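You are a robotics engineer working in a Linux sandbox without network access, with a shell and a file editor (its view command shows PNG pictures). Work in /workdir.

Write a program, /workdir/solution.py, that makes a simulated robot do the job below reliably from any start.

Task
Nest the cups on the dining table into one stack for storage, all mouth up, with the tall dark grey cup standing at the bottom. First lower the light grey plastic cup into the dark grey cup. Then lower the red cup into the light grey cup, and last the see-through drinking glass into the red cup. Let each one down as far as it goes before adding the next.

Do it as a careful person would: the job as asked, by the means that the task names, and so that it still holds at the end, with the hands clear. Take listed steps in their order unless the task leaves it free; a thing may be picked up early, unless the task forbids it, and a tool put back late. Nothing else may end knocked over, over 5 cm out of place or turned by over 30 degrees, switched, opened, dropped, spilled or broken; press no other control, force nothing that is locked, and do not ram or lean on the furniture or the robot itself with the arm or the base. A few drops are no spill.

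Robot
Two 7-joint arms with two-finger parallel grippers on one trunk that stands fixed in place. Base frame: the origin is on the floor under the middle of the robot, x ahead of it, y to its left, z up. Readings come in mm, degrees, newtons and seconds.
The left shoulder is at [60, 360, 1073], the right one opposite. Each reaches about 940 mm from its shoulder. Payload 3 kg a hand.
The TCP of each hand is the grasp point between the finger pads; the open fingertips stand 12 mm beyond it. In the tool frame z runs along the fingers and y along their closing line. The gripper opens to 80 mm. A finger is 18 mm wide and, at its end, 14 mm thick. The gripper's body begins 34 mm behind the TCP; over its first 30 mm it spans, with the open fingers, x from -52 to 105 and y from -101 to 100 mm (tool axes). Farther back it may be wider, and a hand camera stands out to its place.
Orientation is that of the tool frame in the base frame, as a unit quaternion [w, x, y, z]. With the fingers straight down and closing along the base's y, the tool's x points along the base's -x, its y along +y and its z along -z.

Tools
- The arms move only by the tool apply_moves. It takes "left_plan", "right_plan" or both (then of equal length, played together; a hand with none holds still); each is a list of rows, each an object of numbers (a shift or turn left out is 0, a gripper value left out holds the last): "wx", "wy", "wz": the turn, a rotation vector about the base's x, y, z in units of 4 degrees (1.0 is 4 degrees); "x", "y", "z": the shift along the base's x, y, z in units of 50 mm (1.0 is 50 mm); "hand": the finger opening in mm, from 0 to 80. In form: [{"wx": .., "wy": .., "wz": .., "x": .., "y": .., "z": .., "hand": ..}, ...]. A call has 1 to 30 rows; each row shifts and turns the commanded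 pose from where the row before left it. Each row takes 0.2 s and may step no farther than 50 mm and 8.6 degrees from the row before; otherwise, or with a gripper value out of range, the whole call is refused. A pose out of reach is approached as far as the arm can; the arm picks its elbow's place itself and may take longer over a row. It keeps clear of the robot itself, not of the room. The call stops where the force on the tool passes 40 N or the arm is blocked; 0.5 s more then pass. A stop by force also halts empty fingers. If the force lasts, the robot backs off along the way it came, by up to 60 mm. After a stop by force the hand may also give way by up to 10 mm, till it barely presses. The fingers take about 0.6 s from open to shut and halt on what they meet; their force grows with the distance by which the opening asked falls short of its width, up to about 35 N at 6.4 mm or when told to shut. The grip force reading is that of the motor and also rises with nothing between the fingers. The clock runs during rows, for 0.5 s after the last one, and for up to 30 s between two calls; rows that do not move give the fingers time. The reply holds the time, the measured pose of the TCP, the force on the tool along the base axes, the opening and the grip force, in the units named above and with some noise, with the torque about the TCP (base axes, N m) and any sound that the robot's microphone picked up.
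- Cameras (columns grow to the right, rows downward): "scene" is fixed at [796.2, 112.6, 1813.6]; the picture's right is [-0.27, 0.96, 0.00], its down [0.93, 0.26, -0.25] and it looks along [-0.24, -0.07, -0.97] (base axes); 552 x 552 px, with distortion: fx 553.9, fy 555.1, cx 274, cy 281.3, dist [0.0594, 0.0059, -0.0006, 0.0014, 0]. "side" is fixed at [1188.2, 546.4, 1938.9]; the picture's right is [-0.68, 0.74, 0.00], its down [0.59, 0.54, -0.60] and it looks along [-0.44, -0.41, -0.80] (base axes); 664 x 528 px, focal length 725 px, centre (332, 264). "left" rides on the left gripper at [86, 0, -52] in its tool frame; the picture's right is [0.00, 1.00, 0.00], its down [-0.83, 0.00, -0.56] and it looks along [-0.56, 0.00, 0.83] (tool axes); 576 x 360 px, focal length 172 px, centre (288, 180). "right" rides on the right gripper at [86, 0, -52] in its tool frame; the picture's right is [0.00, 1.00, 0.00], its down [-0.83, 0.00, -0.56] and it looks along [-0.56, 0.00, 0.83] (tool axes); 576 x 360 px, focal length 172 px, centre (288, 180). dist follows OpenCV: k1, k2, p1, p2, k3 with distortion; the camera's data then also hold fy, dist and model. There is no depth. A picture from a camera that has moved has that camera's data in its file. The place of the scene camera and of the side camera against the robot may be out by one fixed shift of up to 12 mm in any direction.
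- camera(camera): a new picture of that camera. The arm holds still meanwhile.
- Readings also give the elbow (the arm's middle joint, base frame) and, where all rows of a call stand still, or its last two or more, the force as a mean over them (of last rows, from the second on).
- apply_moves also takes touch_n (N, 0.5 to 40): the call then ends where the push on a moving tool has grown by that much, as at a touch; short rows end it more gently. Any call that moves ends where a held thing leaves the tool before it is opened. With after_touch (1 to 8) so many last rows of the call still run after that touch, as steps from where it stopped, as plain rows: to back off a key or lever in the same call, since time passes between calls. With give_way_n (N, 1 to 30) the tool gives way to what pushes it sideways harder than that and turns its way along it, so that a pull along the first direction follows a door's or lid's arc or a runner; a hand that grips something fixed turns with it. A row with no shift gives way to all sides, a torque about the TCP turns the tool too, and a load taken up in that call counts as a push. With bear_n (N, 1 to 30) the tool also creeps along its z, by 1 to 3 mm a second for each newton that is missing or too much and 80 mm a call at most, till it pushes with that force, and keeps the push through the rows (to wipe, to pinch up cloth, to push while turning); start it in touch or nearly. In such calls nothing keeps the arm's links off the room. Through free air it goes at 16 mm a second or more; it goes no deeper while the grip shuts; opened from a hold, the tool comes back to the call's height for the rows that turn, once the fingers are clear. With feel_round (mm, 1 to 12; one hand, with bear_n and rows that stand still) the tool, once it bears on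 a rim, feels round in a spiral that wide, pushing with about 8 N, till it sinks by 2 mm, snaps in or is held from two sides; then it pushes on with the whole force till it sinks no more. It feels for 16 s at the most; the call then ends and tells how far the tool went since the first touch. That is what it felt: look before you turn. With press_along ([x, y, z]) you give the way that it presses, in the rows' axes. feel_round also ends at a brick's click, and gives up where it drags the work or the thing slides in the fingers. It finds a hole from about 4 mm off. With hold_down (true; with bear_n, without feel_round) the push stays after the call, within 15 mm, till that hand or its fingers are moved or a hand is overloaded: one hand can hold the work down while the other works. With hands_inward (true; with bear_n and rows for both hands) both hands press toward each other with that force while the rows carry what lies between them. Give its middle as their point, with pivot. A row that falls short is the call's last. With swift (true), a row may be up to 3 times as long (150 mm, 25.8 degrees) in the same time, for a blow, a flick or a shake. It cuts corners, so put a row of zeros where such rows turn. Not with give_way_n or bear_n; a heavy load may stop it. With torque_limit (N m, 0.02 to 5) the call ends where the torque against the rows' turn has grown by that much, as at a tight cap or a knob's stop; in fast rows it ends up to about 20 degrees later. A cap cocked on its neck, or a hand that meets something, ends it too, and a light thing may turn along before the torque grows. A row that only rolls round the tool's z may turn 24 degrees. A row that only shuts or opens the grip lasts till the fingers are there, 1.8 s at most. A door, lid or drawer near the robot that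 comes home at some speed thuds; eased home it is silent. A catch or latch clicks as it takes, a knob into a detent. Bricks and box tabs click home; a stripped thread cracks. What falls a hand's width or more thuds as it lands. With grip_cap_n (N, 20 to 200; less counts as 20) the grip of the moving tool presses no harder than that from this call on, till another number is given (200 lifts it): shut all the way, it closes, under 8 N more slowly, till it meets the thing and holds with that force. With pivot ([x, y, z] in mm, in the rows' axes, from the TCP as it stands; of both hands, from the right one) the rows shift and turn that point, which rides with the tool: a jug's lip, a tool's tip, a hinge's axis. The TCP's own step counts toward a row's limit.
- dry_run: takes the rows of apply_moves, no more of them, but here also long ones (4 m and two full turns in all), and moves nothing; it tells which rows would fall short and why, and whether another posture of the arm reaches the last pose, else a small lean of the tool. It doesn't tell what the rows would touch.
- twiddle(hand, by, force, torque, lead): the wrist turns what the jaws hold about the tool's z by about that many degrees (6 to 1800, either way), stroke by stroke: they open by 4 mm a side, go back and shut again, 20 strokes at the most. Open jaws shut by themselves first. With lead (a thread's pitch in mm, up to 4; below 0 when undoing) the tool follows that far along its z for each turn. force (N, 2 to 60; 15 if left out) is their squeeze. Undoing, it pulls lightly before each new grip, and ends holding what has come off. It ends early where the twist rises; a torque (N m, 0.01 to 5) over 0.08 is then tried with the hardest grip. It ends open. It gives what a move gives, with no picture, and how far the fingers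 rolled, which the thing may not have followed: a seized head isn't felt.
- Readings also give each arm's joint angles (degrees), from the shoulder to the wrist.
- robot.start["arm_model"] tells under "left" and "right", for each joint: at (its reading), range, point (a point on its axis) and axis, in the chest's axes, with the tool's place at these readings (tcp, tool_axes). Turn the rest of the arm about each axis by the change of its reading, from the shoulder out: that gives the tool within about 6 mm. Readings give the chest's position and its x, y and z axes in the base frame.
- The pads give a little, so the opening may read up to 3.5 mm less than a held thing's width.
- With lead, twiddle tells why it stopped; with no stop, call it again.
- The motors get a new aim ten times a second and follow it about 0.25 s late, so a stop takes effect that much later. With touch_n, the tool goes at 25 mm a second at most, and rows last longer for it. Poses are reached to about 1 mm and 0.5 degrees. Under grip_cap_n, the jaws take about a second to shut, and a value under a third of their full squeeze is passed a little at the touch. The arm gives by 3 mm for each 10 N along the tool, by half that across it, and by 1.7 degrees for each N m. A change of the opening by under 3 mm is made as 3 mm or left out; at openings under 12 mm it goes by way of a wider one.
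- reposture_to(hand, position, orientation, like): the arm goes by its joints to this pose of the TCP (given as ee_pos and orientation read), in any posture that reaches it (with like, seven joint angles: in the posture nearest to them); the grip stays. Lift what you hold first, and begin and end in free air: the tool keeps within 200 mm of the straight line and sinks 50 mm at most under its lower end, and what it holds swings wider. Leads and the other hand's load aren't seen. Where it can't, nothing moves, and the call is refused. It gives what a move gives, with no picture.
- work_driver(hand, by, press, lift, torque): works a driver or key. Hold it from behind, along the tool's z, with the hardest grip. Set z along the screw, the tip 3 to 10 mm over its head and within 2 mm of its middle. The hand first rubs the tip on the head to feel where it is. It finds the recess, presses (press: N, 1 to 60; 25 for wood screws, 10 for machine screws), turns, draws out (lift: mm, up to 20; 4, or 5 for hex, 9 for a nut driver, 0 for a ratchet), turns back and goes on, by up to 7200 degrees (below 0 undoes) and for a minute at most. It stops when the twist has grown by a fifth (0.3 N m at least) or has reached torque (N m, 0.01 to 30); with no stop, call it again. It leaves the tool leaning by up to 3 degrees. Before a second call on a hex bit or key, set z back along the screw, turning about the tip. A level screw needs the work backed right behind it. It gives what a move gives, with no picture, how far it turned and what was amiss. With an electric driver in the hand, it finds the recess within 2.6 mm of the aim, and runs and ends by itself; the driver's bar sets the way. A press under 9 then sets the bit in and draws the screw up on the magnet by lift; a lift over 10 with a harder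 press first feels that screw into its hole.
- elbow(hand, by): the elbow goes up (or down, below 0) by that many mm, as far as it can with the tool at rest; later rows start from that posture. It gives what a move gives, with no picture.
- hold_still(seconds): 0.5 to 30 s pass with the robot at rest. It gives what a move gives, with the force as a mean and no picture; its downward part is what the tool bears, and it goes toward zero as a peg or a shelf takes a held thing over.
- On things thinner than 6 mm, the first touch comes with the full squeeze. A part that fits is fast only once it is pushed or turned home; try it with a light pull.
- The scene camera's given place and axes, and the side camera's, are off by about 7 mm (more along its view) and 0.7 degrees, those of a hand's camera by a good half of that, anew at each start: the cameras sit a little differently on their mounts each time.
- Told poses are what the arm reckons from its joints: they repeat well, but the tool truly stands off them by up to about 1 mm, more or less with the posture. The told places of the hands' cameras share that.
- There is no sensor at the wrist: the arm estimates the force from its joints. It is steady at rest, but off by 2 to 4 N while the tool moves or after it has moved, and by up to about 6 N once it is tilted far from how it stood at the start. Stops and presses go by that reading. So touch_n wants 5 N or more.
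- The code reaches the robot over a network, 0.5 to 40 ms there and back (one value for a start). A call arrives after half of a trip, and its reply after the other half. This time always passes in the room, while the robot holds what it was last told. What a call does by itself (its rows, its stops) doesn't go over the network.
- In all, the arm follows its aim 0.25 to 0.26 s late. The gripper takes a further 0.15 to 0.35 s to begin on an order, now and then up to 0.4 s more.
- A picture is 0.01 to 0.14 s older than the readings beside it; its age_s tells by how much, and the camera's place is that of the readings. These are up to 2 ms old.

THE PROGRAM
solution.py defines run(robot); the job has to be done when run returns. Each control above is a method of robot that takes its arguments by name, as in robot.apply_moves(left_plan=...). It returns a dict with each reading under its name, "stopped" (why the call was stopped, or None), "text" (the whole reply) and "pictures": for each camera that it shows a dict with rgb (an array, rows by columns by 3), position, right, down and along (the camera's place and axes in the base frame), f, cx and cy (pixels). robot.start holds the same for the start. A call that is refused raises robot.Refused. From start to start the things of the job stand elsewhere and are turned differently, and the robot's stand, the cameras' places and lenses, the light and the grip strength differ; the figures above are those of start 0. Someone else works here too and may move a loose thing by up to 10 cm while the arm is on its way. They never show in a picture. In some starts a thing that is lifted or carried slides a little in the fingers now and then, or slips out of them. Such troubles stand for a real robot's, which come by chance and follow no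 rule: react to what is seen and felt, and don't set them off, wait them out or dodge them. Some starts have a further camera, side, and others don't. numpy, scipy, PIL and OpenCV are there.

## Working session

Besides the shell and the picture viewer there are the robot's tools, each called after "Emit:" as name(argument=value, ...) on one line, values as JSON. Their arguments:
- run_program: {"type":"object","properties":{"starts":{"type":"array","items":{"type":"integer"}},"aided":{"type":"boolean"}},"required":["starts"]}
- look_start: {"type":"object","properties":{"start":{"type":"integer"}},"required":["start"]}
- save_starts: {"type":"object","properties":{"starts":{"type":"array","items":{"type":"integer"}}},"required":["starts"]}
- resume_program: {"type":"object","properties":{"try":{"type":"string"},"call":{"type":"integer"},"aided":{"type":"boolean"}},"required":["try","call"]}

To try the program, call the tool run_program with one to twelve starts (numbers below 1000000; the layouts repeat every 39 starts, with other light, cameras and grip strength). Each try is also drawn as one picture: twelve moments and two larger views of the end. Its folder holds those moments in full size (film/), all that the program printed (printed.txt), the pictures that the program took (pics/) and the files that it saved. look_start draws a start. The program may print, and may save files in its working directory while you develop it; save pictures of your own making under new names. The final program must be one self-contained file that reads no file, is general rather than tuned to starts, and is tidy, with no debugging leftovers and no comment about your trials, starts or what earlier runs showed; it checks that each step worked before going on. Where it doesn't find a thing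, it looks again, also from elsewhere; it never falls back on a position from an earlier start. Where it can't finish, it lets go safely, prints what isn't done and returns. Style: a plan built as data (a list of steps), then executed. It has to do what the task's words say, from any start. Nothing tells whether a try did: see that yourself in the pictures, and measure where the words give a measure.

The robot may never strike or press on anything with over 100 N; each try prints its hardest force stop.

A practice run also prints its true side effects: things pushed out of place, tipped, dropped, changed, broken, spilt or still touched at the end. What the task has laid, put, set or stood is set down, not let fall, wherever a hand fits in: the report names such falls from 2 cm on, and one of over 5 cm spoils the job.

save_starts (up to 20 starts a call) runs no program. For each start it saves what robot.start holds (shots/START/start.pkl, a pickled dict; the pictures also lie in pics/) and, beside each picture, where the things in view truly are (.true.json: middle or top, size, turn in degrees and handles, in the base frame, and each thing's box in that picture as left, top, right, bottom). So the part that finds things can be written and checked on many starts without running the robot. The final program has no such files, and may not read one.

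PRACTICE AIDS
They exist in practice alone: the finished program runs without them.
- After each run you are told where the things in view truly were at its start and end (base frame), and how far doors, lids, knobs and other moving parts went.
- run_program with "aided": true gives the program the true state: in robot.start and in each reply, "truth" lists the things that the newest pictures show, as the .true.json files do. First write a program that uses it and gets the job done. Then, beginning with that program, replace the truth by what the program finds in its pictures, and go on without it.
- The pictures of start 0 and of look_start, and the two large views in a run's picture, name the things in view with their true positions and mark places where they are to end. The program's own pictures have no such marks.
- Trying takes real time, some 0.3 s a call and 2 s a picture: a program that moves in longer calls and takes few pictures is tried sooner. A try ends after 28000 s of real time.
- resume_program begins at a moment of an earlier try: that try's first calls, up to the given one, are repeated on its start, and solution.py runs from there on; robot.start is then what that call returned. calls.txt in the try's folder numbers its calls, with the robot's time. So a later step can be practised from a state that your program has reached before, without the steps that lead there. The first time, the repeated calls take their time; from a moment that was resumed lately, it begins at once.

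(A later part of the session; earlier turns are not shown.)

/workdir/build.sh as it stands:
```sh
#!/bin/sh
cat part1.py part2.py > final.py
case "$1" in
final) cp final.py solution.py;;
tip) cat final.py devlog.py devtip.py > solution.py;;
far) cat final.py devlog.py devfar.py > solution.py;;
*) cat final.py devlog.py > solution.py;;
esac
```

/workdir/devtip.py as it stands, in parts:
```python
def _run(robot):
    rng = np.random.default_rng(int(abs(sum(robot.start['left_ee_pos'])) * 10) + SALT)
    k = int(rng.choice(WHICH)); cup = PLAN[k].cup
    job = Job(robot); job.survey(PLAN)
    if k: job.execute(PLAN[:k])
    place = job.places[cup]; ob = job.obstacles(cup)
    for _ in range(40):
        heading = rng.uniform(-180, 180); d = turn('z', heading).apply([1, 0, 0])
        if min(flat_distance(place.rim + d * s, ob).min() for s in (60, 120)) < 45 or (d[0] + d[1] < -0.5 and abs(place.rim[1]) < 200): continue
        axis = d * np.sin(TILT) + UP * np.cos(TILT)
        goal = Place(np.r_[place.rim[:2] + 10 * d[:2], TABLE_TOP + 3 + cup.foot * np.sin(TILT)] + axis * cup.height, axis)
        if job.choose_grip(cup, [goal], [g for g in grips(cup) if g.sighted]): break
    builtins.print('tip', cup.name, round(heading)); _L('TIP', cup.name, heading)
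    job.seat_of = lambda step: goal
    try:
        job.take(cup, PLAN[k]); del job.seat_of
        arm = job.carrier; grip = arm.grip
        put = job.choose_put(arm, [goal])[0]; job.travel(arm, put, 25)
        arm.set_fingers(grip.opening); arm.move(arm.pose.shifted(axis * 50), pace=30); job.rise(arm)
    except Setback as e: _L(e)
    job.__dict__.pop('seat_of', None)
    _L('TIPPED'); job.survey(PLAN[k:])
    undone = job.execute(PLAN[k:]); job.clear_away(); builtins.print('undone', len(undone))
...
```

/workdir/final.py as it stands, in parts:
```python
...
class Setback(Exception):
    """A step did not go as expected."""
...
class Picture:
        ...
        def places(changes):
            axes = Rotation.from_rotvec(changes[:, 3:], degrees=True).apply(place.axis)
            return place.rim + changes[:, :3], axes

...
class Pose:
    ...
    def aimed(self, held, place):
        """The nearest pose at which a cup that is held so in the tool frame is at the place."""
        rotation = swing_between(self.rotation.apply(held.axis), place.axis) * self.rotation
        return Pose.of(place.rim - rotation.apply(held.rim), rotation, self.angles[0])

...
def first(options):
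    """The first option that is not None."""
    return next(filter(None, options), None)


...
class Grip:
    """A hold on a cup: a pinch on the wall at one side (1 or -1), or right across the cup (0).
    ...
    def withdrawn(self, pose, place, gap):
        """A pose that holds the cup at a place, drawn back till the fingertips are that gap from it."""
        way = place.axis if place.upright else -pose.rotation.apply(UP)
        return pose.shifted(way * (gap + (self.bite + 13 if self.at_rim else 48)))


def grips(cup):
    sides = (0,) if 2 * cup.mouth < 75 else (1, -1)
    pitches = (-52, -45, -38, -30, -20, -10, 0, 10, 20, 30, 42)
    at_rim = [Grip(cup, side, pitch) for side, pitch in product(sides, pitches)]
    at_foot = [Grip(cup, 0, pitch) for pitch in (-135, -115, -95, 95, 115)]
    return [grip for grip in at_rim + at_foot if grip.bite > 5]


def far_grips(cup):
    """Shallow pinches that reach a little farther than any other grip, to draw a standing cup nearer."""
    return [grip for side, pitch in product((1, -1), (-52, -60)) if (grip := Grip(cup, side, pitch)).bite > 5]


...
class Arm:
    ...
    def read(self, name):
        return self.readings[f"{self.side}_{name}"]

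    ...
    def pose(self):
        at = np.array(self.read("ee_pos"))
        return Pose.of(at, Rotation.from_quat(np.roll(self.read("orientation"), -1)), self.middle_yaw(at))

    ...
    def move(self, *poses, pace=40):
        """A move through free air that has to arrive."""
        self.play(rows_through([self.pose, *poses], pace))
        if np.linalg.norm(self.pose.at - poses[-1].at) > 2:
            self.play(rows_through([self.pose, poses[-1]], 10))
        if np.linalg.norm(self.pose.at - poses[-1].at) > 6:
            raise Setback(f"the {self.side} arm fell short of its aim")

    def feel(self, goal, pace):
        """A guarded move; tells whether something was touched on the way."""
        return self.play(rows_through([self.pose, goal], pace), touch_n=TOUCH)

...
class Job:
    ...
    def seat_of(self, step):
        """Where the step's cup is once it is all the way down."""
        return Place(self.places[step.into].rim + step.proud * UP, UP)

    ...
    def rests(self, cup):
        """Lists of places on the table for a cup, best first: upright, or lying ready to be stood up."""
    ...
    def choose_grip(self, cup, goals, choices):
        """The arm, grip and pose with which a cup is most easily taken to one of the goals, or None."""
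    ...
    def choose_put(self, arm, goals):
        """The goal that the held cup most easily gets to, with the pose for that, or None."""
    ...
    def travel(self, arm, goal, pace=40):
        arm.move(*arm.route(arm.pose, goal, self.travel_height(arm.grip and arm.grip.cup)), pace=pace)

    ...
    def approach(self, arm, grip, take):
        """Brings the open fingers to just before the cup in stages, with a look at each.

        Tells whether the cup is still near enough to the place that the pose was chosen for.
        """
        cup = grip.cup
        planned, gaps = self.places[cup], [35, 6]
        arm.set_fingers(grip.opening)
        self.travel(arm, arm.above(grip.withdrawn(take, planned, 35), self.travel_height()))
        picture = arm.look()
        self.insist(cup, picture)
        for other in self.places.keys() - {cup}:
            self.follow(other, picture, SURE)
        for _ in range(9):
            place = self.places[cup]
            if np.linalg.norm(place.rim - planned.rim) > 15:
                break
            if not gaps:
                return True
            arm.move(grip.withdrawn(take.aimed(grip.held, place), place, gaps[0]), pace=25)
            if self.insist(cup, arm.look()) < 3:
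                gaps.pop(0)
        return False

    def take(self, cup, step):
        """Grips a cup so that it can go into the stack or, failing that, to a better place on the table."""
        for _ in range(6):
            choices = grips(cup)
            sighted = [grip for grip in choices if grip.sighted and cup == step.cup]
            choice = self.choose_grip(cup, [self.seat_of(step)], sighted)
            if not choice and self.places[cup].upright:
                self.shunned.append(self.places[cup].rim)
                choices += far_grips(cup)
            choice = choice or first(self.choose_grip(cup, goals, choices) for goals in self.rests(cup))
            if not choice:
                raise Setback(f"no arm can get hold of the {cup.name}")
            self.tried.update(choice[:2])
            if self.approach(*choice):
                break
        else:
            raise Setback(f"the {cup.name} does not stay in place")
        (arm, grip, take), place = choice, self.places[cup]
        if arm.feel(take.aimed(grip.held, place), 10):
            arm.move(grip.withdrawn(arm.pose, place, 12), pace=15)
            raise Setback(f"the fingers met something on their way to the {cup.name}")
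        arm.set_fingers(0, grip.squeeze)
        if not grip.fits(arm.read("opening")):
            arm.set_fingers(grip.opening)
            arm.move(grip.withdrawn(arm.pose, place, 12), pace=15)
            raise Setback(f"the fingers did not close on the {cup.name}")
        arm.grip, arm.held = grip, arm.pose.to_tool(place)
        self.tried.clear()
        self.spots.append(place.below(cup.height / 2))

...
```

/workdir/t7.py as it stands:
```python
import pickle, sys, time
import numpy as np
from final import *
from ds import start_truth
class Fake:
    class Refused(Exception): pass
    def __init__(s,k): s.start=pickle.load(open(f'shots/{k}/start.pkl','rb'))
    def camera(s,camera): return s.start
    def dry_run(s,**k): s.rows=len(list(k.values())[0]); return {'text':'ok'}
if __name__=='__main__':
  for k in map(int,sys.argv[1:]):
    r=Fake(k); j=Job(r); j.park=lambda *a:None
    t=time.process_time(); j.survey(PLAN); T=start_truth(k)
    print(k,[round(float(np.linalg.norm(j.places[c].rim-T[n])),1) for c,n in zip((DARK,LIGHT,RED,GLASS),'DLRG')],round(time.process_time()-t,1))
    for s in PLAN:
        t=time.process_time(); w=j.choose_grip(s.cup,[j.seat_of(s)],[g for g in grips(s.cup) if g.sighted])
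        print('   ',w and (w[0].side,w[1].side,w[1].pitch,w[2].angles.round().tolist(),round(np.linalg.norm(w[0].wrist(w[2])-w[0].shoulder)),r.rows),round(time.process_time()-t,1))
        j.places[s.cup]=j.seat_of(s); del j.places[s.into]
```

```bash
cd /workdir && export OMP_NUM_THREADS=1 OPENBLAS_NUM_THREADS=1; python - <<'E'
def sub(path, old, new):
    s=open(path).read(); assert s.count(old)==1, (path, old, s.count(old)); open(path,'w').write(s.replace(old,new))
sub('part2.py','''def far_grips(cup):
    """Shallow pinches that reach a little farther than any other grip, to draw a standing cup nearer."""
    return [grip for side, pitch in product((1, -1), (-52, -60)) if (grip := Grip(cup, side, pitch)).bite > 5]
''','''def grip_kinds(cup, place):
    """Lists of grips that suit a resting cup.

    Shallow pinches reach the farthest for one that stands. One that lies is taken by its rim, with the
    camera on top, or from above near its foot.
    """
    if place.upright:
        far = [Grip(cup, side, pitch) for side, pitch in product((1, -1), (-52, -60))]
        return [grips(cup) + [grip for grip in far if grip.bite > 5]]
    return [[grip for grip in grips(cup) if grip.at_rim and grip.pitch > 0],
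            [grip for grip in grips(cup) if not grip.at_rim]]
''')
sub('part2.py','''            choices = grips(cup)
            sighted = [grip for grip in choices if grip.sighted and cup == step.cup]
            choice = self.choose_grip(cup, [self.seat_of(step)], sighted)
            if not choice and self.places[cup].upright:
                self.shunned.append(self.places[cup].rim)
                choices += far_grips(cup)
            choice = choice or first(self.choose_grip(cup, goals, choices) for goals in self.rests(cup))
''','''            kinds = sorted(grip_kinds(cup, self.places[cup]), key=lambda kind: sum(self.tried[grip] for grip in kind))
            sighted = [grip for grip in kinds[0] if grip.sighted and cup == step.cup]
            choice = self.choose_grip(cup, [self.seat_of(step)], sighted)
            if not choice and self.places[cup].upright:
                self.shunned.append(self.places[cup].rim)
            choice = choice or first(self.choose_grip(cup, goals, kind) for kind in kinds for goals in self.rests(cup))
''')
sub('part2.py','''            arm.move(grip.withdrawn(take.aimed(grip.held, place), place, gaps[0]), pace=25)
''','''            stage = grip.withdrawn(take.aimed(grip.held, place), place, gaps[0])
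            if place.upright:
                arm.move(stage, pace=25)
            elif arm.feel(stage, 10):
                raise Setback(f"something is in the way to the {cup.name}")
''')
sub('devtip.py','''        put = job.choose_put(arm, [goal])[0]; job.travel(arm, put, 25)
''','''        put = (job.choose_put(arm, [goal]) or [arm.pose.aimed(arm.held, goal)])[0]; job.travel(arm, put, 25)
''')
E
awk 'length>120{print FILENAME": "FNR}' part1.py part2.py; ./build.sh tip; python -m pyflakes final.py 2>/dev/null; python t7.py 0 5 2>&1 | tail -8
```

```text
0 [2.7, 5.5, 2.9, 4.6] 15.0
    ('left', 1, 10, [-61.0, -5.0, -10.0], 657, 9) 0.5
    ('left', -1, 0, [-79.0, 6.0, 0.0], 615, 10) 0.3
    ('right', 0, -20, [211.0, -0.0, 20.0], 663, 16) 0.2
5 [2.4, 2.7, 2.3, 4.5] 15.1
    ('left', 1, 0, [-71.0, -5.0, 0.0], 630, 9) 0.5
    ('left', 1, 0, [-56.0, -6.0, 0.0], 592, 9) 0.4
    ('right', 0, -30, [166.0, 0.0, 30.0], 649, 13) 0.2
```

Emit:
run_program(starts=[110,111,112,113,115,117,119,120], aided=true)

```text
start 110: the program ran to its end; ended at 318 s after 166 calls; force stops 0; side effects: none; picture: runs/025_start110/film.png
truly, at the start (base frame, mm): plastic cup middle [634.0, 105.0, 814.0], turned -66.0 degrees; tall plastic cup middle [477.0, 158.0, 824.0], turned -23.0 degrees; plastic cup middle [689.0, 315.0, 805.0], turned -166.0 degrees; drinking glass middle [783.0, -28.0, 813.0], turned 112.0 degrees; lid middle [664.0, 440.0, 816.0], turned 135.0 degrees; modelling clay tub middle [664.0, 440.0, 789.0], turned 135.0 degrees; bottle cap middle [379.0, 219.0, 767.0], turned 135.0 degrees; charging cable middle [579.0, 470.0, 740.0]
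truly, at the end (base frame, mm): plastic cup middle [478.0, 158.0, 885.0], turned -58.0 degrees; tall plastic cup middle [478.0, 158.0, 824.0], turned -27.0 degrees; plastic cup middle [478.0, 158.0, 936.0], turned 120.0 degrees; drinking glass middle [478.0, 158.0, 977.0], turned 55.0 degrees; lid middle [661.0, 439.0, 816.0], turned 134.0 degrees
truly, parts that move: keyboard delete key slides from 0 (shut) to 2 (open) mm: -0 at the start, -0 to -0 on the way, -0 at the end; keyboard zero key slides from 0 (shut) to 2 (open) mm: -0 at the start, -0 to -0 on the way, -0 at the end; keyboard nine key slides from 0 (shut) to 2 (open) mm: -0 at the start, -0 to -0 on the way, -0 at the end; keyboard p key slides from 0 (shut) to 2 (open) mm: -0 at the start, -0 to -0 on the way, -0 at the end; keyboard enter key slides from 0 (shut) to 2 (open) mm: -0 at the start, -0 to -0 on the way, -0 at the end; keyboard eight key slides from 0 (shut) to 2 (open) mm: -0 at the start, -0 to -0 on the way, -0 at the end; keyboard seven key slides from 0 (shut) to 2 (open) mm: -0 at the start, -0 to -0 on the way, -0 at the end; keyboard six key slides from 0 (shut) to 2 (open) mm: -0 at the start, -0 to -0 on the way, -0 at the end
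tip red cup 86
Setback: something is in the way to the red cup.
undone 0

start 111: the program ran to its end; ended at 379 s after 200 calls; force stops 0; side effects: none; picture: runs/025_start111/film.png
truly, at the start (base frame, mm): plastic cup middle [646.0, 94.0, 814.0], turned 152.0 degrees; tall plastic cup middle [521.0, 197.0, 824.0], turned 135.0 degrees; plastic cup middle [745.0, 332.0, 805.0], turned 18.0 degrees; drinking glass middle [763.0, -30.0, 813.0], turned -115.0 degrees; bottle cap middle [415.0, 254.0, 767.0], turned 135.0 degrees
truly, at the end (base frame, mm): plastic cup middle [519.0, 200.0, 885.0], turned 170.0 degrees; tall plastic cup middle [519.0, 200.0, 824.0], turned 138.0 degrees; plastic cup middle [519.0, 199.0, 935.0], turned -10.0 degrees; drinking glass middle [519.0, 199.0, 977.0], turned -126.0 degrees
truly, parts that move: keyboard delete key slides from 0 (shut) to 2 (open) mm: -0 at the start, -0 to -0 on the way, -0 at the end; keyboard zero key slides from 0 (shut) to 2 (open) mm: -0 at the start, -0 to -0 on the way, -0 at the end; keyboard p key slides from 0 (shut) to 2 (open) mm: -0 at the start, -0 to -0 on the way, -0 at the end; keyboard nine key slides from 0 (shut) to 2 (open) mm: -0 at the start, -0 to -0 on the way, -0 at the end; keyboard eight key slides from 0 (shut) to 2 (open) mm: -0 at the start, -0 to -0 on the way, -0 at the end; keyboard o key slides from 0 (shut) to 2 (open) mm: -0 at the start, -0 to -0 on the way, -0 at the end; keyboard enter key slides from 0 (shut) to 2 (open) mm: -0 at the start, -0 to -0 on the way, -0 at the end; keyboard shift key slides from 0 (shut) to 2 (open) mm: -0 at the start, -0 to -0 on the way, -0 at the end
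tip red cup 136
Setback: the fingers met something on their way to the red cup.
undone 0

start 112: the program ran to its end; ended at 413 s after 191 calls; force stops 0; side effects: none; picture: runs/025_start112/film.png
truly, at the start (base frame, mm): plastic cup middle [627.0, 118.0, 814.0], turned -94.0 degrees; tall plastic cup middle [521.0, 197.0, 824.0], turned 135.0 degrees; plastic cup middle [704.0, 247.0, 805.0], turned 42.0 degrees; drinking glass middle [889.0, -136.0, 813.0], turned -142.0 degrees; lid middle [699.0, 476.0, 816.0], turned 135.0 degrees; bottle cap middle [415.0, 254.0, 767.0], turned 135.0 degrees; modelling clay tub middle [699.0, 476.0, 789.0], turned 135.0 degrees; charging cable middle [614.0, 505.0, 740.0]
truly, at the end (base frame, mm): plastic cup middle [521.0, 198.0, 884.0], turned -91.0 degrees; tall plastic cup middle [521.0, 198.0, 824.0], turned 129.0 degrees; plastic cup middle [521.0, 198.0, 935.0], turned 48.0 degrees; drinking glass middle [521.0, 198.0, 978.0], turned -179.0 degrees
truly, parts that move: keyboard delete key slides from 0 (shut) to 2 (open) mm: -0 at the start, -0 to -0 on the way, -0 at the end; keyboard zero key slides from 0 (shut) to 2 (open) mm: -0 at the start, -0 to -0 on the way, -0 at the end; keyboard nine key slides from 0 (shut) to 2 (open) mm: -0 at the start, -0 to -0 on the way, -0 at the end; keyboard eight key slides from 0 (shut) to 2 (open) mm: -0 at the start, -0 to -0 on the way, -0 at the end; keyboard seven key slides from 0 (shut) to 2 (open) mm: -0 at the start, -0 to -0 on the way, -0 at the end; keyboard six key slides from 0 (shut) to 2 (open) mm: -0 at the start, -0 to -0 on the way, -0 at the end; keyboard p key slides from 0 (shut) to 2 (open) mm: -0 at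 the start, -0 to -0 on the way, -0 at the end; keyboard five key slides from 0 (shut) to 2 (open) mm: -0 at the start, -0 to -0 on the way, -0 at the end
tip light grey cup 103
Setback: no arm can get hold of the light grey cup.
Setback: no arm can get hold of the light grey cup.
Setback: no arm can get hold of the light grey cup.
undone 0

start 113: the program ran to its end; ended at 273 s after 149 calls; force stops 0; side effects: none; picture: runs/025_start113/film.png
truly, at the start (base frame, mm): plastic cup middle [708.0, 20.0, 814.0], turned -15.0 degrees; tall plastic cup middle [521.0, 126.0, 824.0], turned 135.0 degrees; plastic cup middle [740.0, 282.0, 805.0], turned 112.0 degrees; drinking glass middle [907.0, -167.0, 813.0], turned 113.0 degrees; lid middle [699.0, 405.0, 816.0], turned 135.0 degrees; modelling clay tub middle [699.0, 405.0, 789.0], turned 135.0 degrees; bottle cap middle [415.0, 183.0, 767.0], turned 135.0 degrees; charging cable middle [614.0, 434.0, 740.0]
truly, at the end (base frame, mm): plastic cup middle [522.0, 126.0, 885.0], turned -12.0 degrees; tall plastic cup middle [522.0, 126.0, 824.0], turned 136.0 degrees; plastic cup middle [522.0, 126.0, 936.0], turned 57.0 degrees; drinking glass middle [522.0, 126.0, 978.0], turned 112.0 degrees
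truly, parts that move: keyboard delete key slides from 0 (shut) to 2 (open) mm: -0 at the start, -0 to -0 on the way, -0 at the end; keyboard zero key slides from 0 (shut) to 2 (open) mm: -0 at the start, -0 to -0 on the way, -0 at the end; keyboard nine key slides from 0 (shut) to 2 (open) mm: -0 at the start, -0 to -0 on the way, -0 at the end; keyboard eight key slides from 0 (shut) to 2 (open) mm: -0 at the start, -0 to -0 on the way, -0 at the end; keyboard p key slides from 0 (shut) to 2 (open) mm: -0 at the start, -0 to -0 on the way, -0 at the end; keyboard seven key slides from 0 (shut) to 2 (open) mm: -0 at the start, -0 to -0 on the way, -0 at the end; keyboard o key slides from 0 (shut) to 2 (open) mm: -0 at the start, -0 to -0 on the way, -0 at the end; keyboard enter key slides from 0 (shut) to 2 (open) mm: -0 at the start, -0 to -0 on the way, -0 at the end
tip red cup -43
undone 0

start 115: the program ran to its end; ended at 273 s after 154 calls; force stops 0; side effects: none; picture: runs/025_start115/film.png
truly, at the start (base frame, mm): plastic cup middle [708.0, 5.0, 814.0], turned -27.0 degrees; tall plastic cup middle [573.0, 74.0, 824.0], turned 21.0 degrees; plastic cup middle [780.0, 238.0, 805.0], turned 68.0 degrees; drinking glass middle [884.0, -182.0, 813.0], turned -174.0 degrees; bottle cap middle [450.0, 148.0, 767.0], turned 135.0 degrees; lid middle [735.0, 370.0, 816.0], turned 135.0 degrees
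truly, at the end (base frame, mm): plastic cup middle [572.0, 75.0, 885.0], turned -53.0 degrees; tall plastic cup middle [572.0, 75.0, 824.0], turned 15.0 degrees; plastic cup middle [572.0, 75.0, 936.0], turned -120.0 degrees; drinking glass middle [572.0, 75.0, 978.0], turned 178.0 degrees
truly, parts that move: keyboard delete key slides from 0 (shut) to 2 (open) mm: -0 at the start, -0 to -0 on the way, -0 at the end; keyboard zero key slides from 0 (shut) to 2 (open) mm: -0 at the start, -0 to -0 on the way, -0 at the end; keyboard nine key slides from 0 (shut) to 2 (open) mm: -0 at the start, -0 to -0 on the way, -0 at the end; keyboard eight key slides from 0 (shut) to 2 (open) mm: -0 at the start, -0 to -0 on the way, -0 at the end; keyboard enter key slides from 0 (shut) to 2 (open) mm: -0 at the start, -0 to -0 on the way, -0 at the end; keyboard shift key slides from 0 (shut) to 2 (open) mm: -0 at the start, -0 to -0 on the way, -0 at the end; keyboard p key slides from 0 (shut) to 2 (open) mm: -0 at the start, -0 to -0 on the way, -0 at the end; keyboard o key slides from 0 (shut) to 2 (open) mm: -0 at the start, -0 to -0 on the way, -0 at the end
tip red cup -130
undone 0

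start 117: the program ran to its end; ended at 612 s after 299 calls; force stops 0; side effects: none; picture: runs/025_start117/film.png
truly, at the start (base frame, mm): plastic cup middle [714.0, 23.0, 814.0], turned -61.0 degrees; tall plastic cup middle [573.0, 78.0, 824.0], turned 160.0 degrees; plastic cup middle [803.0, 235.0, 805.0], turned -17.0 degrees; drinking glass middle [809.0, -50.0, 813.0], turned 107.0 degrees; bottle cap middle [450.0, 148.0, 767.0], turned 135.0 degrees
truly, at the end (base frame, mm): plastic cup middle [574.0, 77.0, 884.0], turned -57.0 degrees; tall plastic cup middle [574.0, 77.0, 824.0], turned 163.0 degrees; plastic cup middle [575.0, 77.0, 935.0], turned 123.0 degrees; drinking glass middle [575.0, 78.0, 977.0], turned -10.0 degrees
truly, parts that move: keyboard delete key slides from 0 (shut) to 2 (open) mm: -0 at the start, -0 to -0 on the way, -0 at the end; keyboard zero key slides from 0 (shut) to 2 (open) mm: -0 at the start, -0 to -0 on the way, -0 at the end; keyboard nine key slides from 0 (shut) to 2 (open) mm: -0 at the start, -0 to -0 on the way, -0 at the end; keyboard p key slides from 0 (shut) to 2 (open) mm: -0 at the start, -0 to -0 on the way, -0 at the end; keyboard enter key slides from 0 (shut) to 2 (open) mm: -0 at the start, -0 to -0 on the way, -0 at the end; keyboard eight key slides from 0 (shut) to 2 (open) mm: -0 at the start, -0 to -0 on the way, -0 at the end; keyboard shift key slides from 0 (shut) to 2 (open) mm: -0 at the start, -0 to -0 on the way, -0 at the end; keyboard right key slides from 0 (shut) to 2 (open) mm: -0 at the start, -0 to -0 on the way, -0 at the end
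tip red cup -105
Setback: something is in the way to the red cup.
Setback: something is in the way to the red cup.
undone 0

start 119: the program ran to its end; ended at 368 s after 180 calls; force stops 0; side effects: none; picture: runs/025_start119/film.png
truly, at the start (base frame, mm): plastic cup middle [709.0, 79.0, 814.0], turned 53.0 degrees; tall plastic cup middle [592.0, 126.0, 824.0], turned 135.0 degrees; plastic cup middle [803.0, 216.0, 805.0], turned 123.0 degrees; drinking glass middle [899.0, -113.0, 813.0], turned 102.0 degrees; lid middle [770.0, 405.0, 816.0], turned 135.0 degrees; modelling clay tub middle [770.0, 405.0, 789.0], turned 135.0 degrees; charging cable middle [685.0, 434.0, 740.0]; bottle cap middle [485.0, 183.0, 767.0], turned 135.0 degrees
truly, at the end (base frame, mm): plastic cup middle [592.0, 126.0, 885.0], turned 178.0 degrees; tall plastic cup middle [592.0, 125.0, 824.0], turned 138.0 degrees; plastic cup middle [592.0, 126.0, 937.0], turned 39.0 degrees; drinking glass middle [592.0, 125.0, 979.0], turned 56.0 degrees
truly, parts that move: keyboard delete key slides from 0 (shut) to 2 (open) mm: -0 at the start, -0 to -0 on the way, -0 at the end; keyboard zero key slides from 0 (shut) to 2 (open) mm: -0 at the start, -0 to -0 on the way, -0 at the end; keyboard nine key slides from 0 (shut) to 2 (open) mm: -0 at the start, -0 to -0 on the way, -0 at the end; keyboard eight key slides from 0 (shut) to 2 (open) mm: -0 at the start, -0 to -0 on the way, -0 at the end; keyboard seven key slides from 0 (shut) to 2 (open) mm: -0 at the start, -0 to -0 on the way, -0 at the end; keyboard p key slides from 0 (shut) to 2 (open) mm: -0 at the start, -0 to -0 on the way, -0 at the end; keyboard o key slides from 0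 (shut) to 2 (open) mm: -0 at the start, -0 to -0 on the way, -0 at the end; keyboard six key slides from 0 (shut) to 2 (open) mm: -0 at the start, -0 to -0 on the way, -0 at the end
tip light grey cup -62
Setback: the left arm fell short of its aim.
undone 0

start 120: the program ran to its end; ended at 182 s after 122 calls; force stops 0; side effects: none; picture: runs/025_start120/film.png
truly, at the start (base frame, mm): plastic cup middle [654.0, 67.0, 814.0], turned 120.0 degrees; tall plastic cup middle [515.0, 132.0, 824.0], turned -46.0 degrees; plastic cup middle [711.0, 221.0, 805.0], turned -65.0 degrees; drinking glass middle [778.0, -31.0, 813.0], turned -117.0 degrees; bottle cap middle [415.0, 183.0, 767.0], turned 135.0 degrees; lid middle [699.0, 405.0, 816.0], turned 135.0 degrees; modelling clay tub middle [699.0, 405.0, 789.0], turned 135.0 degrees; charging cable middle [614.0, 434.0, 740.0]; door key middle [816.0, 91.0, 762.0], turned 145.0 degrees
truly, at the end (base frame, mm): plastic cup middle [515.0, 134.0, 885.0], turned 108.0 degrees; tall plastic cup middle [515.0, 134.0, 824.0], turned -41.0 degrees; plastic cup middle [515.0, 134.0, 936.0], turned -106.0 degrees; drinking glass middle [515.0, 134.0, 978.0], turned -130.0 degrees
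truly, parts that move: keyboard delete key slides from 0 (shut) to 2 (open) mm: -0 at the start, -0 to -0 on the way, -0 at the end; keyboard zero key slides from 0 (shut) to 2 (open) mm: -0 at the start, -0 to -0 on the way, -0 at the end; keyboard nine key slides from 0 (shut) to 2 (open) mm: -0 at the start, -0 to -0 on the way, -0 at the end; keyboard p key slides from 0 (shut) to 2 (open) mm: -0 at the start, -0 to -0 on the way, -0 at the end; keyboard enter key slides from 0 (shut) to 2 (open) mm: -0 at the start, -0 to -0 on the way, -0 at the end; keyboard eight key slides from 0 (shut) to 2 (open) mm: -0 at the start, -0 to -0 on the way, -0 at the end; keyboard shift key slides from 0 (shut) to 2 (open) mm: -0 at the start, -0 to -0 on the way, -0 at the end; keyboard right key slides from 0 (shut) to 2 (open) mm: -0 at the start, -0 to -0 on the way, -0 at the end
tip red cup 168
undone 0
```

```bash
cd /workdir && awk '/^TIPPED/{p=1} p' runs/025_start117/log.txt | grep -E "choose|put |Setback|TOUCH|excess|survey \{|>>>" | cut -c1-175 | head -70; echo ==== 111; awk '/^TIPPED/{p=1} p' runs/025_start111/log.txt | grep -B12 "Setback" | cut -c1-170 | grep -v " sc "; echo ==== 119; awk '/^TIPPED/{p=1} p' runs/025_start119/log.txt | grep -B7 "Setback" | cut -c1-200
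```

```text
         survey {'red ': 'P[748.7, 111.4, 801.8]t84.3h-116', 'ligh': 'P[576.4, 79.4, 940.4]t0.0', 'drin': 'P[814.6, -50.8, 865.0]t0.0'} 17.6s
         choose None 0.2s
         choose None 0.3s
         choose None 0.3s
         choose None 0.3s
         choose None 0.3s
         choose None 0.3s
         choose None 0.4s
 61  122.2 r take/first/choose_grip/park/travel/move [420.0, -529.8, 1179.8] [-0.2, 0.7, -0.1] 80.0  
         choose left side0 pitch-95 @[773.0, 162.0, 803.0][64.0, -4.0, 11.0] stretch 648 0.7s
         put None 0.0s
         put None 0.1s
         put @[804.0, 223.0, 804.0][-89.0, -6.0, 10.0] P[803.2, 278.9, 801.8]t84.3h90 0.1s
 83  167.9 l set_down/let_down/feel [804.1, 223.2, 802.0] [-2.2, 0.7, -0.1] 74.0 TOUCH 
         excess -2.7
         choose left side-1 pitch30 @[840.0, 270.0, 810.0][84.0, -16.0, 57.0] stretch 698 0.2s
 98  197.2 l take/approach/feel [837.4, 301.5, 837.1] [-0.2, 0.0, 0.0] 31.8 TOUCH 
>>> Setback: something is in the way to the red cup.
         survey {'red ': 'P[807.1, 281.1, 801.8]t84.3h92', 'ligh': 'P[579.4, 76.7, 940.4]t0.0', 'drin': 'P[813.9, -46.5, 865.0]t0.0'} 17.7s
         choose None 0.0s
         choose None 0.2s
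         choose None 0.2s
107  233.2 r take/first/choose_grip/park/travel/move [420.0, -530.3, 1179.9] [0.3, -0.9, -0.2] 80.0  
         choose left side0 pitch-95 @[810.0, 225.0, 803.0][-88.0, -0.0, 11.0] stretch 686 0.2s
         put None 0.0s
         put None 0.1s
         put @[811.0, 242.0, 803.0][32.0, -18.0, 12.0] P[763.4, 211.7, 801.8]t84.3h-150 0.1s
128  278.4 l set_down/let_down/feel [812.1, 242.3, 802.7] [-0.4, -0.3, -1.1] 74.1 TOUCH 
         excess -0.2
         choose None 0.2s
         choose None 0.3s
         choose None 0.3s
         choose None 0.3s
         choose None 0.3s
         choose None 0.2s
         choose None 0.3s
         choose left side0 pitch-95 @[812.0, 233.0, 803.0][31.0, -14.0, 8.0] stretch 668 0.4s
         put None 0.0s
         put None 0.1s
         put @[805.0, 215.0, 804.0][-90.0, -7.0, 10.0] P[804.5, 270.4, 801.8]t84.3h90 0.1s
152  333.6 l set_down/let_down/feel [805.3, 214.9, 802.8] [-1.6, 0.4, -0.2] 71.5 TOUCH 
         excess -1.6
         choose left side-1 pitch30 @[847.0, 259.0, 811.0][82.0, -16.0, 55.0] stretch 706 0.2s
166  362.1 l take/approach/feel [846.2, 293.5, 835.7] [-1.8, -1.5, -2.7] 31.9 TOUCH 
>>> Setback: something is in the way to the red cup.
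         survey {'red ': 'P[813.1, 270.5, 801.8]t84.3h89', 'ligh': 'P[575.9, 71.7, 940.4]t0.0', 'drin': 'P[814.1, -62.0, 865.0]t0.0'} 19.3s
         choose None 0.0s
         choose None 0.2s
         choose None 0.3s
175  399.0 r take/first/choose_grip/park/travel/move [418.6, -530.0, 1179.9] [0.2, -0.2, 0.0] 80.0  
         choose left side0 pitch-95 @[812.0, 214.0, 803.0][-91.0, -0.0, 11.0] stretch 690 0.3s
         put None 0.0s
         put None 0.1s
         put None 0.1s
         put @[706.0, 150.0, 803.0][-29.0, -6.0, 11.0] P[656.4, 177.5, 801.8]t84.3h150 0.2s
196  444.6 l set_down/let_down/feel [706.7, 149.8, 801.6] [-1.3, -0.4, -0.9] 74.2 TOUCH 
         excess -1.4
201  453.2 l take/choose_grip/park/travel/move [419.1, 530.5, 1180.5] [-1.6, -1.7, -1.8] 80.0  
         choose right side-1 pitch30 @[679.0, 199.0, 812.0][145.0, -18.0, 56.0] stretch 706 0.3s
         put @[612.0, 74.0, 971.0][87.0, 6.0, -30.0] P[574.6, 78.8, 982.4]t0.0 0.0s
224  499.0 r seat/let_down/feel [612.5, 74.4, 970.4] [0.5, -2.7, 1.1] 2.9 TOUCH 
         excess -3.0
>>> The red cup is in the light grey cup.
         choose right side0 pitch-20 @[809.0, -48.0, 849.0][212.0, 0.0, 20.0] stretch 661 0.2s
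         choose right side0 pitch10 @[812.0, -30.0, 846.0][57.0, 1.0, -9.0] stretch 709 0.2s
         choose None 0.1s
         choose right side0 pitch20 @[821.0, -1.0, 849.0][70.0, -0.0, -20.0] stretch 709 0.8s
         put @[813.0, -62.0, 849.0][31.0, 1.0, -21.0] P[814.1, -62.0, 865.0]t0.0 0.0s
262  558.3 r set_down/let_down/feel [813.3, -61.4, 849.7] [-0.2, -1.9, 0.0] 69.8 TOUCH 
         excess 3.2
==== 111
         follow light grey cup 1.5 P[522.4, 200.5, 940.7]t0.0
 70  136.8 l take/approach/feel [707.0, 392.7, 884.9] [-1.6, -0.9, 1.6] 79.8  
 71    look#22 left  L[521, 199, 941]t0 D[520, 199, 888]t0 Rmid[680.0, 399.0, 797.0]t86 G[763, -30, 865]t0
         follow red cup 2.1 P[641.8, 423.5, 799.8]t85.4h147
 72  139.4 l take/approach/feel [700.5, 393.9, 855.4] [-2.2, -1.5, 1.4] 79.8  
 73    look#23 left  L[521, 199, 941]t0 D[520, 199, 888]t0 Rmid[680.0, 399.0, 797.0]t86 G[763, -30, 865]t0
         follow red cup 0.9 P[641.9, 422.8, 799.3]t85.4h148
 74  143.4 l take/feel [690.1, 393.9, 804.4] [-3.1, 0.0, 1.4] 79.8 TOUCH 
 75  144.7 l take/move [701.7, 394.1, 863.7] [-0.7, -0.4, 1.2] 79.8  
>>> Setback: the fingers met something on their way to the red cup.
==== 119
 49  134.7 l set_down/let_down/feel [732.2, 91.7, 807.5] [0.9, -0.9, 0.2] 71.4 TOUCH 
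 50    look#17 left  Lmid[713.0, 82.0, 808.0]t72 D[592, 126, 888]t0 R[803, 216, 850]t0 G[899, -113, 865]t0
         held P[659.7, 51.5, 802.4]t87.2h-151 bite 81.4
         excess 0.6
 51  136.0 l set_down/let_go/set_fingers [732.2, 91.6, 807.5] [0.9, -1.0, 0.3] 80.1  
 52  137.1 l set_down/let_go/move [733.5, 91.9, 813.8] [0.5, -1.7, 1.3] 80.1  
 53  137.8 l set_down/let_go/move [734.0, 92.6, 817.2] [1.3, -1.0, -0.2] 80.1  
>>> Setback: the left arm fell short of its aim.
```

```bash
cd /workdir && awk '/^>>> The red cup is in/{p=1} p' runs/025_start117/log.txt | grep -v " sc " | cut -c1-190 | head -48
```

```text
>>> The red cup is in the light grey cup.
234    dry 13 every row is in reach
         choose right side0 pitch-20 @[809.0, -48.0, 849.0][212.0, 0.0, 20.0] stretch 661 0.2s
235  509.2 r take/approach/set_fingers [613.2, 77.4, 1031.8] [-1.0, -2.4, -0.2] 79.8  
236  515.7 r take/approach/travel/move [736.4, -77.4, 1062.3] [-0.5, -1.6, 0.8] 79.8  
237  516.9 r take/approach/travel/move [807.1, -47.4, 1062.3] [-0.2, -2.3, 0.5] 79.8  
238    look#75 right  L[574, 77, 938]t0 D[574, 77, 888]t0 R[575, 77, 981]t1 G[809, -50, 865]t0
         follow drinking glass 1.7 P[808.8, -49.0, 865.0]t0.0
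         follow red cup None P[575.7, 78.3, 981.2]t1.2
239  519.1 r take/approach/move [808.1, -49.1, 916.4] [0.2, -1.4, 0.2] 79.8  
240    look#76 right  L[574, 77, 938]t0 D[574, 77, 888]t0 R[575, 77, 981]t1 G[815, -25, 865]t0
         follow drinking glass 19.8 P[813.0, -29.6, 864.1]t1.2
241    dry 12 every row is in reach
         choose right side0 pitch10 @[812.0, -30.0, 846.0][57.0, 1.0, -9.0] stretch 709 0.2s
242  526.5 r take/approach/travel/move [627.8, -112.0, 1061.4] [0.0, -2.0, -0.1] 79.8  
243  528.9 r take/approach/travel/move [792.9, -37.5, 1060.6] [-0.1, -1.6, 0.2] 79.8  
244    look#77 right  L[574, 77, 938]t0 D[574, 77, 888]t0 R[575, 77, 981]t1 G[821, 0, 865]t0
         follow drinking glass 31.2 P[821.4, 0.4, 865.0]t0.0
         follow red cup 2.3 P[576.4, 76.1, 981.2]t0.0
         choose None 0.1s
245    dry 10 every row is in reach
         choose right side0 pitch20 @[821.0, -1.0, 849.0][70.0, -0.0, -20.0] stretch 709 0.8s
246  532.0 r take/approach/travel/move [808.3, -5.9, 1061.5] [-0.4, -1.8, 0.1] 79.8  
247    look#78 right  L[574, 77, 938]t0 D[574, 77, 888]t0 R[575, 77, 981]t1 G[821, 0, 865]t0
         follow drinking glass 0.9 P[822.1, 0.8, 865.0]t0.0
         follow red cup 2.1 P[578.5, 75.8, 981.2]t0.0
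248  534.3 r take/approach/move [821.3, 0.2, 916.4] [-0.7, -2.1, 2.1] 79.8  
249    look#79 right  L[574, 77, 938]t0 D[574, 77, 888]t0 R[575, 77, 981]t1 G[821, 0, 865]t0
         follow drinking glass 1.2 P[821.4, 0.7, 864.1]t1.2
250  535.6 r take/approach/move [821.3, -0.5, 885.8] [-0.1, -1.2, 1.1] 79.8  
251    look#80 right  L[574, 77, 938]t0 D[574, 77, 888]t0 R[575, 77, 981]t1 G[821, 0, 865]t0
         follow drinking glass 1.0 P[821.2, 0.3, 865.0]t1.1
252  538.1 r take/feel [820.6, -1.0, 848.6] [-0.3, -2.3, 1.4] 79.8  
253  539.7 r take/set_fingers [820.7, -1.1, 848.8] [-0.7, -2.4, 1.2] 69.8  
254  542.4 r rise/move [797.6, -9.1, 1105.5] [-1.0, -0.8, -1.8] 69.8  
255    look#81 right  L[574, 77, 938]t0 D[574, 77, 888]t0 R[575, 77, 981]t1 G[798, -8, 1121]t0
         held P[798.4, -7.7, 1121.1]t0.2 bite 18.4
256    dry 6 every row is in reach
         put @[813.0, -62.0, 849.0][31.0, 1.0, -21.0] P[814.1, -62.0, 865.0]t0.0 0.0s
257  549.4 r set_down/travel/move [813.0, -63.0, 1011.1] [0.4, -1.8, -1.9] 69.8  
258  551.5 r set_down/travel/move [813.3, -63.8, 914.5] [0.5, -0.6, -1.3] 69.8  
259    look#82 right  L[574, 77, 938]t0 D[574, 77, 888]t0 R[575, 77, 981]t1 G[814, -63, 930]t1
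         held P[815.3, -63.5, 933.1]t1.6 bite 21.5
260  552.8 r set_down/move [812.7, -62.4, 901.6] [0.3, -1.5, -1.7] 69.8  
261  555.6 r set_down/let_down/feel [813.6, -61.6, 864.9] [-0.3, -2.4, -1.8] 69.8  
262  558.3 r set_down/let_down/feel [813.3, -61.4, 849.7] [-0.2, -1.9, 0.0] 69.8 TOUCH 
263    look#83 right  L[574, 77, 938]t0 D[574, 77, 888]t0 R[575, 77, 981]t1 G[815, -61, 865]t2
         held P[815.0, -60.7, 868.2]t0.6 bite 21.2
```

```bash
cd /workdir && ./build.sh final && cp solution.py solution_v6.py && cp part1.py part1_v6.py && cp part2.py part2_v6.py && md5sum solution.py && diff solution_v5.py solution.py; grep -nE "open\(|import |truth|builtins" solution.py; ls runs | sed 's/.*start//' | sort -n | uniq | awk '$1>4011' | tr '\n' ' '
```

```text
5a5cc55be7e0eb1cfde69ec6680654d8  solution.py
56c56
< ATTEMPTS = 6
---
> ATTEMPTS = 10
121a122,129
> def overlap(*resting):
>     """Whether two resting cups, each as (cup, place), take up the same room other than as the plan nests them."""
>     for (cup, place), (other, _) in (resting, resting[::-1]):
>         if is_nested(cup, place) and any((step.cup, step.into) == (cup, other) for step in PLAN):
>             return False
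>     return flat_distance(*(place.below(cup.height / 2) for cup, place in resting)) < 52
> 
> 
159c167
< APART = 38                                  # sightings with their rims nearer than this are one cup
---
> SIDE_LIGHT = 1.3                            # how much brighter a cup's wall is when it faces the ceiling
292c300
<         lab = sample(self.lab, pixels)
---
>         lab = sample(self.lab, pixels) / (1 if place.upright or cup.clear else SIDE_LIGHT)
371c379
<         taken = any(np.linalg.norm(place.rim - other.rim) < APART for other in found.values())
---
>         taken = any(overlap((cup, place), other) for other in found.items())
507,509c515,525
< def far_grips(cup):
<     """Shallow pinches that reach a little farther than any other grip, to draw a standing cup nearer."""
<     return [grip for side, pitch in product((1, -1), (-52, -60)) if (grip := Grip(cup, side, pitch)).bite > 5]
---
> def grip_kinds(cup, place):
>     """Lists of grips that suit a resting cup.
> 
>     Shallow pinches reach the farthest for one that stands. One that lies is taken by its rim, with the
>     camera on top, or from above near its foot.
>     """
>     if place.upright:
>         far = [Grip(cup, side, pitch) for side, pitch in product((1, -1), (-52, -60))]
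>         return [grips(cup) + [grip for grip in far if grip.bite > 5]]
>     return [[grip for grip in grips(cup) if grip.at_rim and grip.pitch > 0],
>             [grip for grip in grips(cup) if not grip.at_rim]]
741d756
<         others = [place.rim for other, place in self.places.items() if other != cup]
745c760
<                      if all(np.linalg.norm(place.rim - rim) > APART for rim in others)]
---
>                      if not any(overlap((cup, place), other) for other in self.others(cup))]
764a780,784
>     def others(self, cup):
>         """The resting cups but this one, each as (cup, place)."""
>         carried = self.carrier and self.carrier.grip.cup
>         return [(other, place) for other, place in self.places.items() if other not in (cup, carried)]
> 
766,767c786
<         """Points on all the cups but this one."""
<         return np.concatenate([bulk(other, place) for other, place in self.places.items() if other != cup])
---
>         return np.concatenate([bulk(*other) for other in self.others(cup)])
870c889,893
<             arm.move(grip.withdrawn(take.aimed(grip.held, place), place, gaps[0]), pace=25)
---
>             stage = grip.withdrawn(take.aimed(grip.held, place), place, gaps[0])
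>             if place.upright:
>                 arm.move(stage, pace=25)
>             elif arm.feel(stage, 10):
>                 raise Setback(f"something is in the way to the {cup.name}")
878,879c901,902
<             choices = grips(cup)
<             sighted = [grip for grip in choices if grip.sighted and cup == step.cup]
---
>             kinds = sorted(grip_kinds(cup, self.places[cup]), key=lambda kind: sum(self.tried[grip] for grip in kind))
>             sighted = [grip for grip in kinds[0] if grip.sighted and cup == step.cup]
883,884c906
<                 choices += far_grips(cup)
<             choice = choice or first(self.choose_grip(cup, goals, choices) for goals in self.rests(cup))
---
>             choice = choice or first(self.choose_grip(cup, goals, kind) for kind in kinds for goals in self.rests(cup))
6:from collections import Counter
7:from contextlib import suppress
8:from dataclasses import dataclass
9:from functools import cached_property
10:from itertools import chain, combinations, product
11:from operator import itemgetter
13:import cv2
14:import numpy as np
15:from scipy.spatial.transform import Rotation
```

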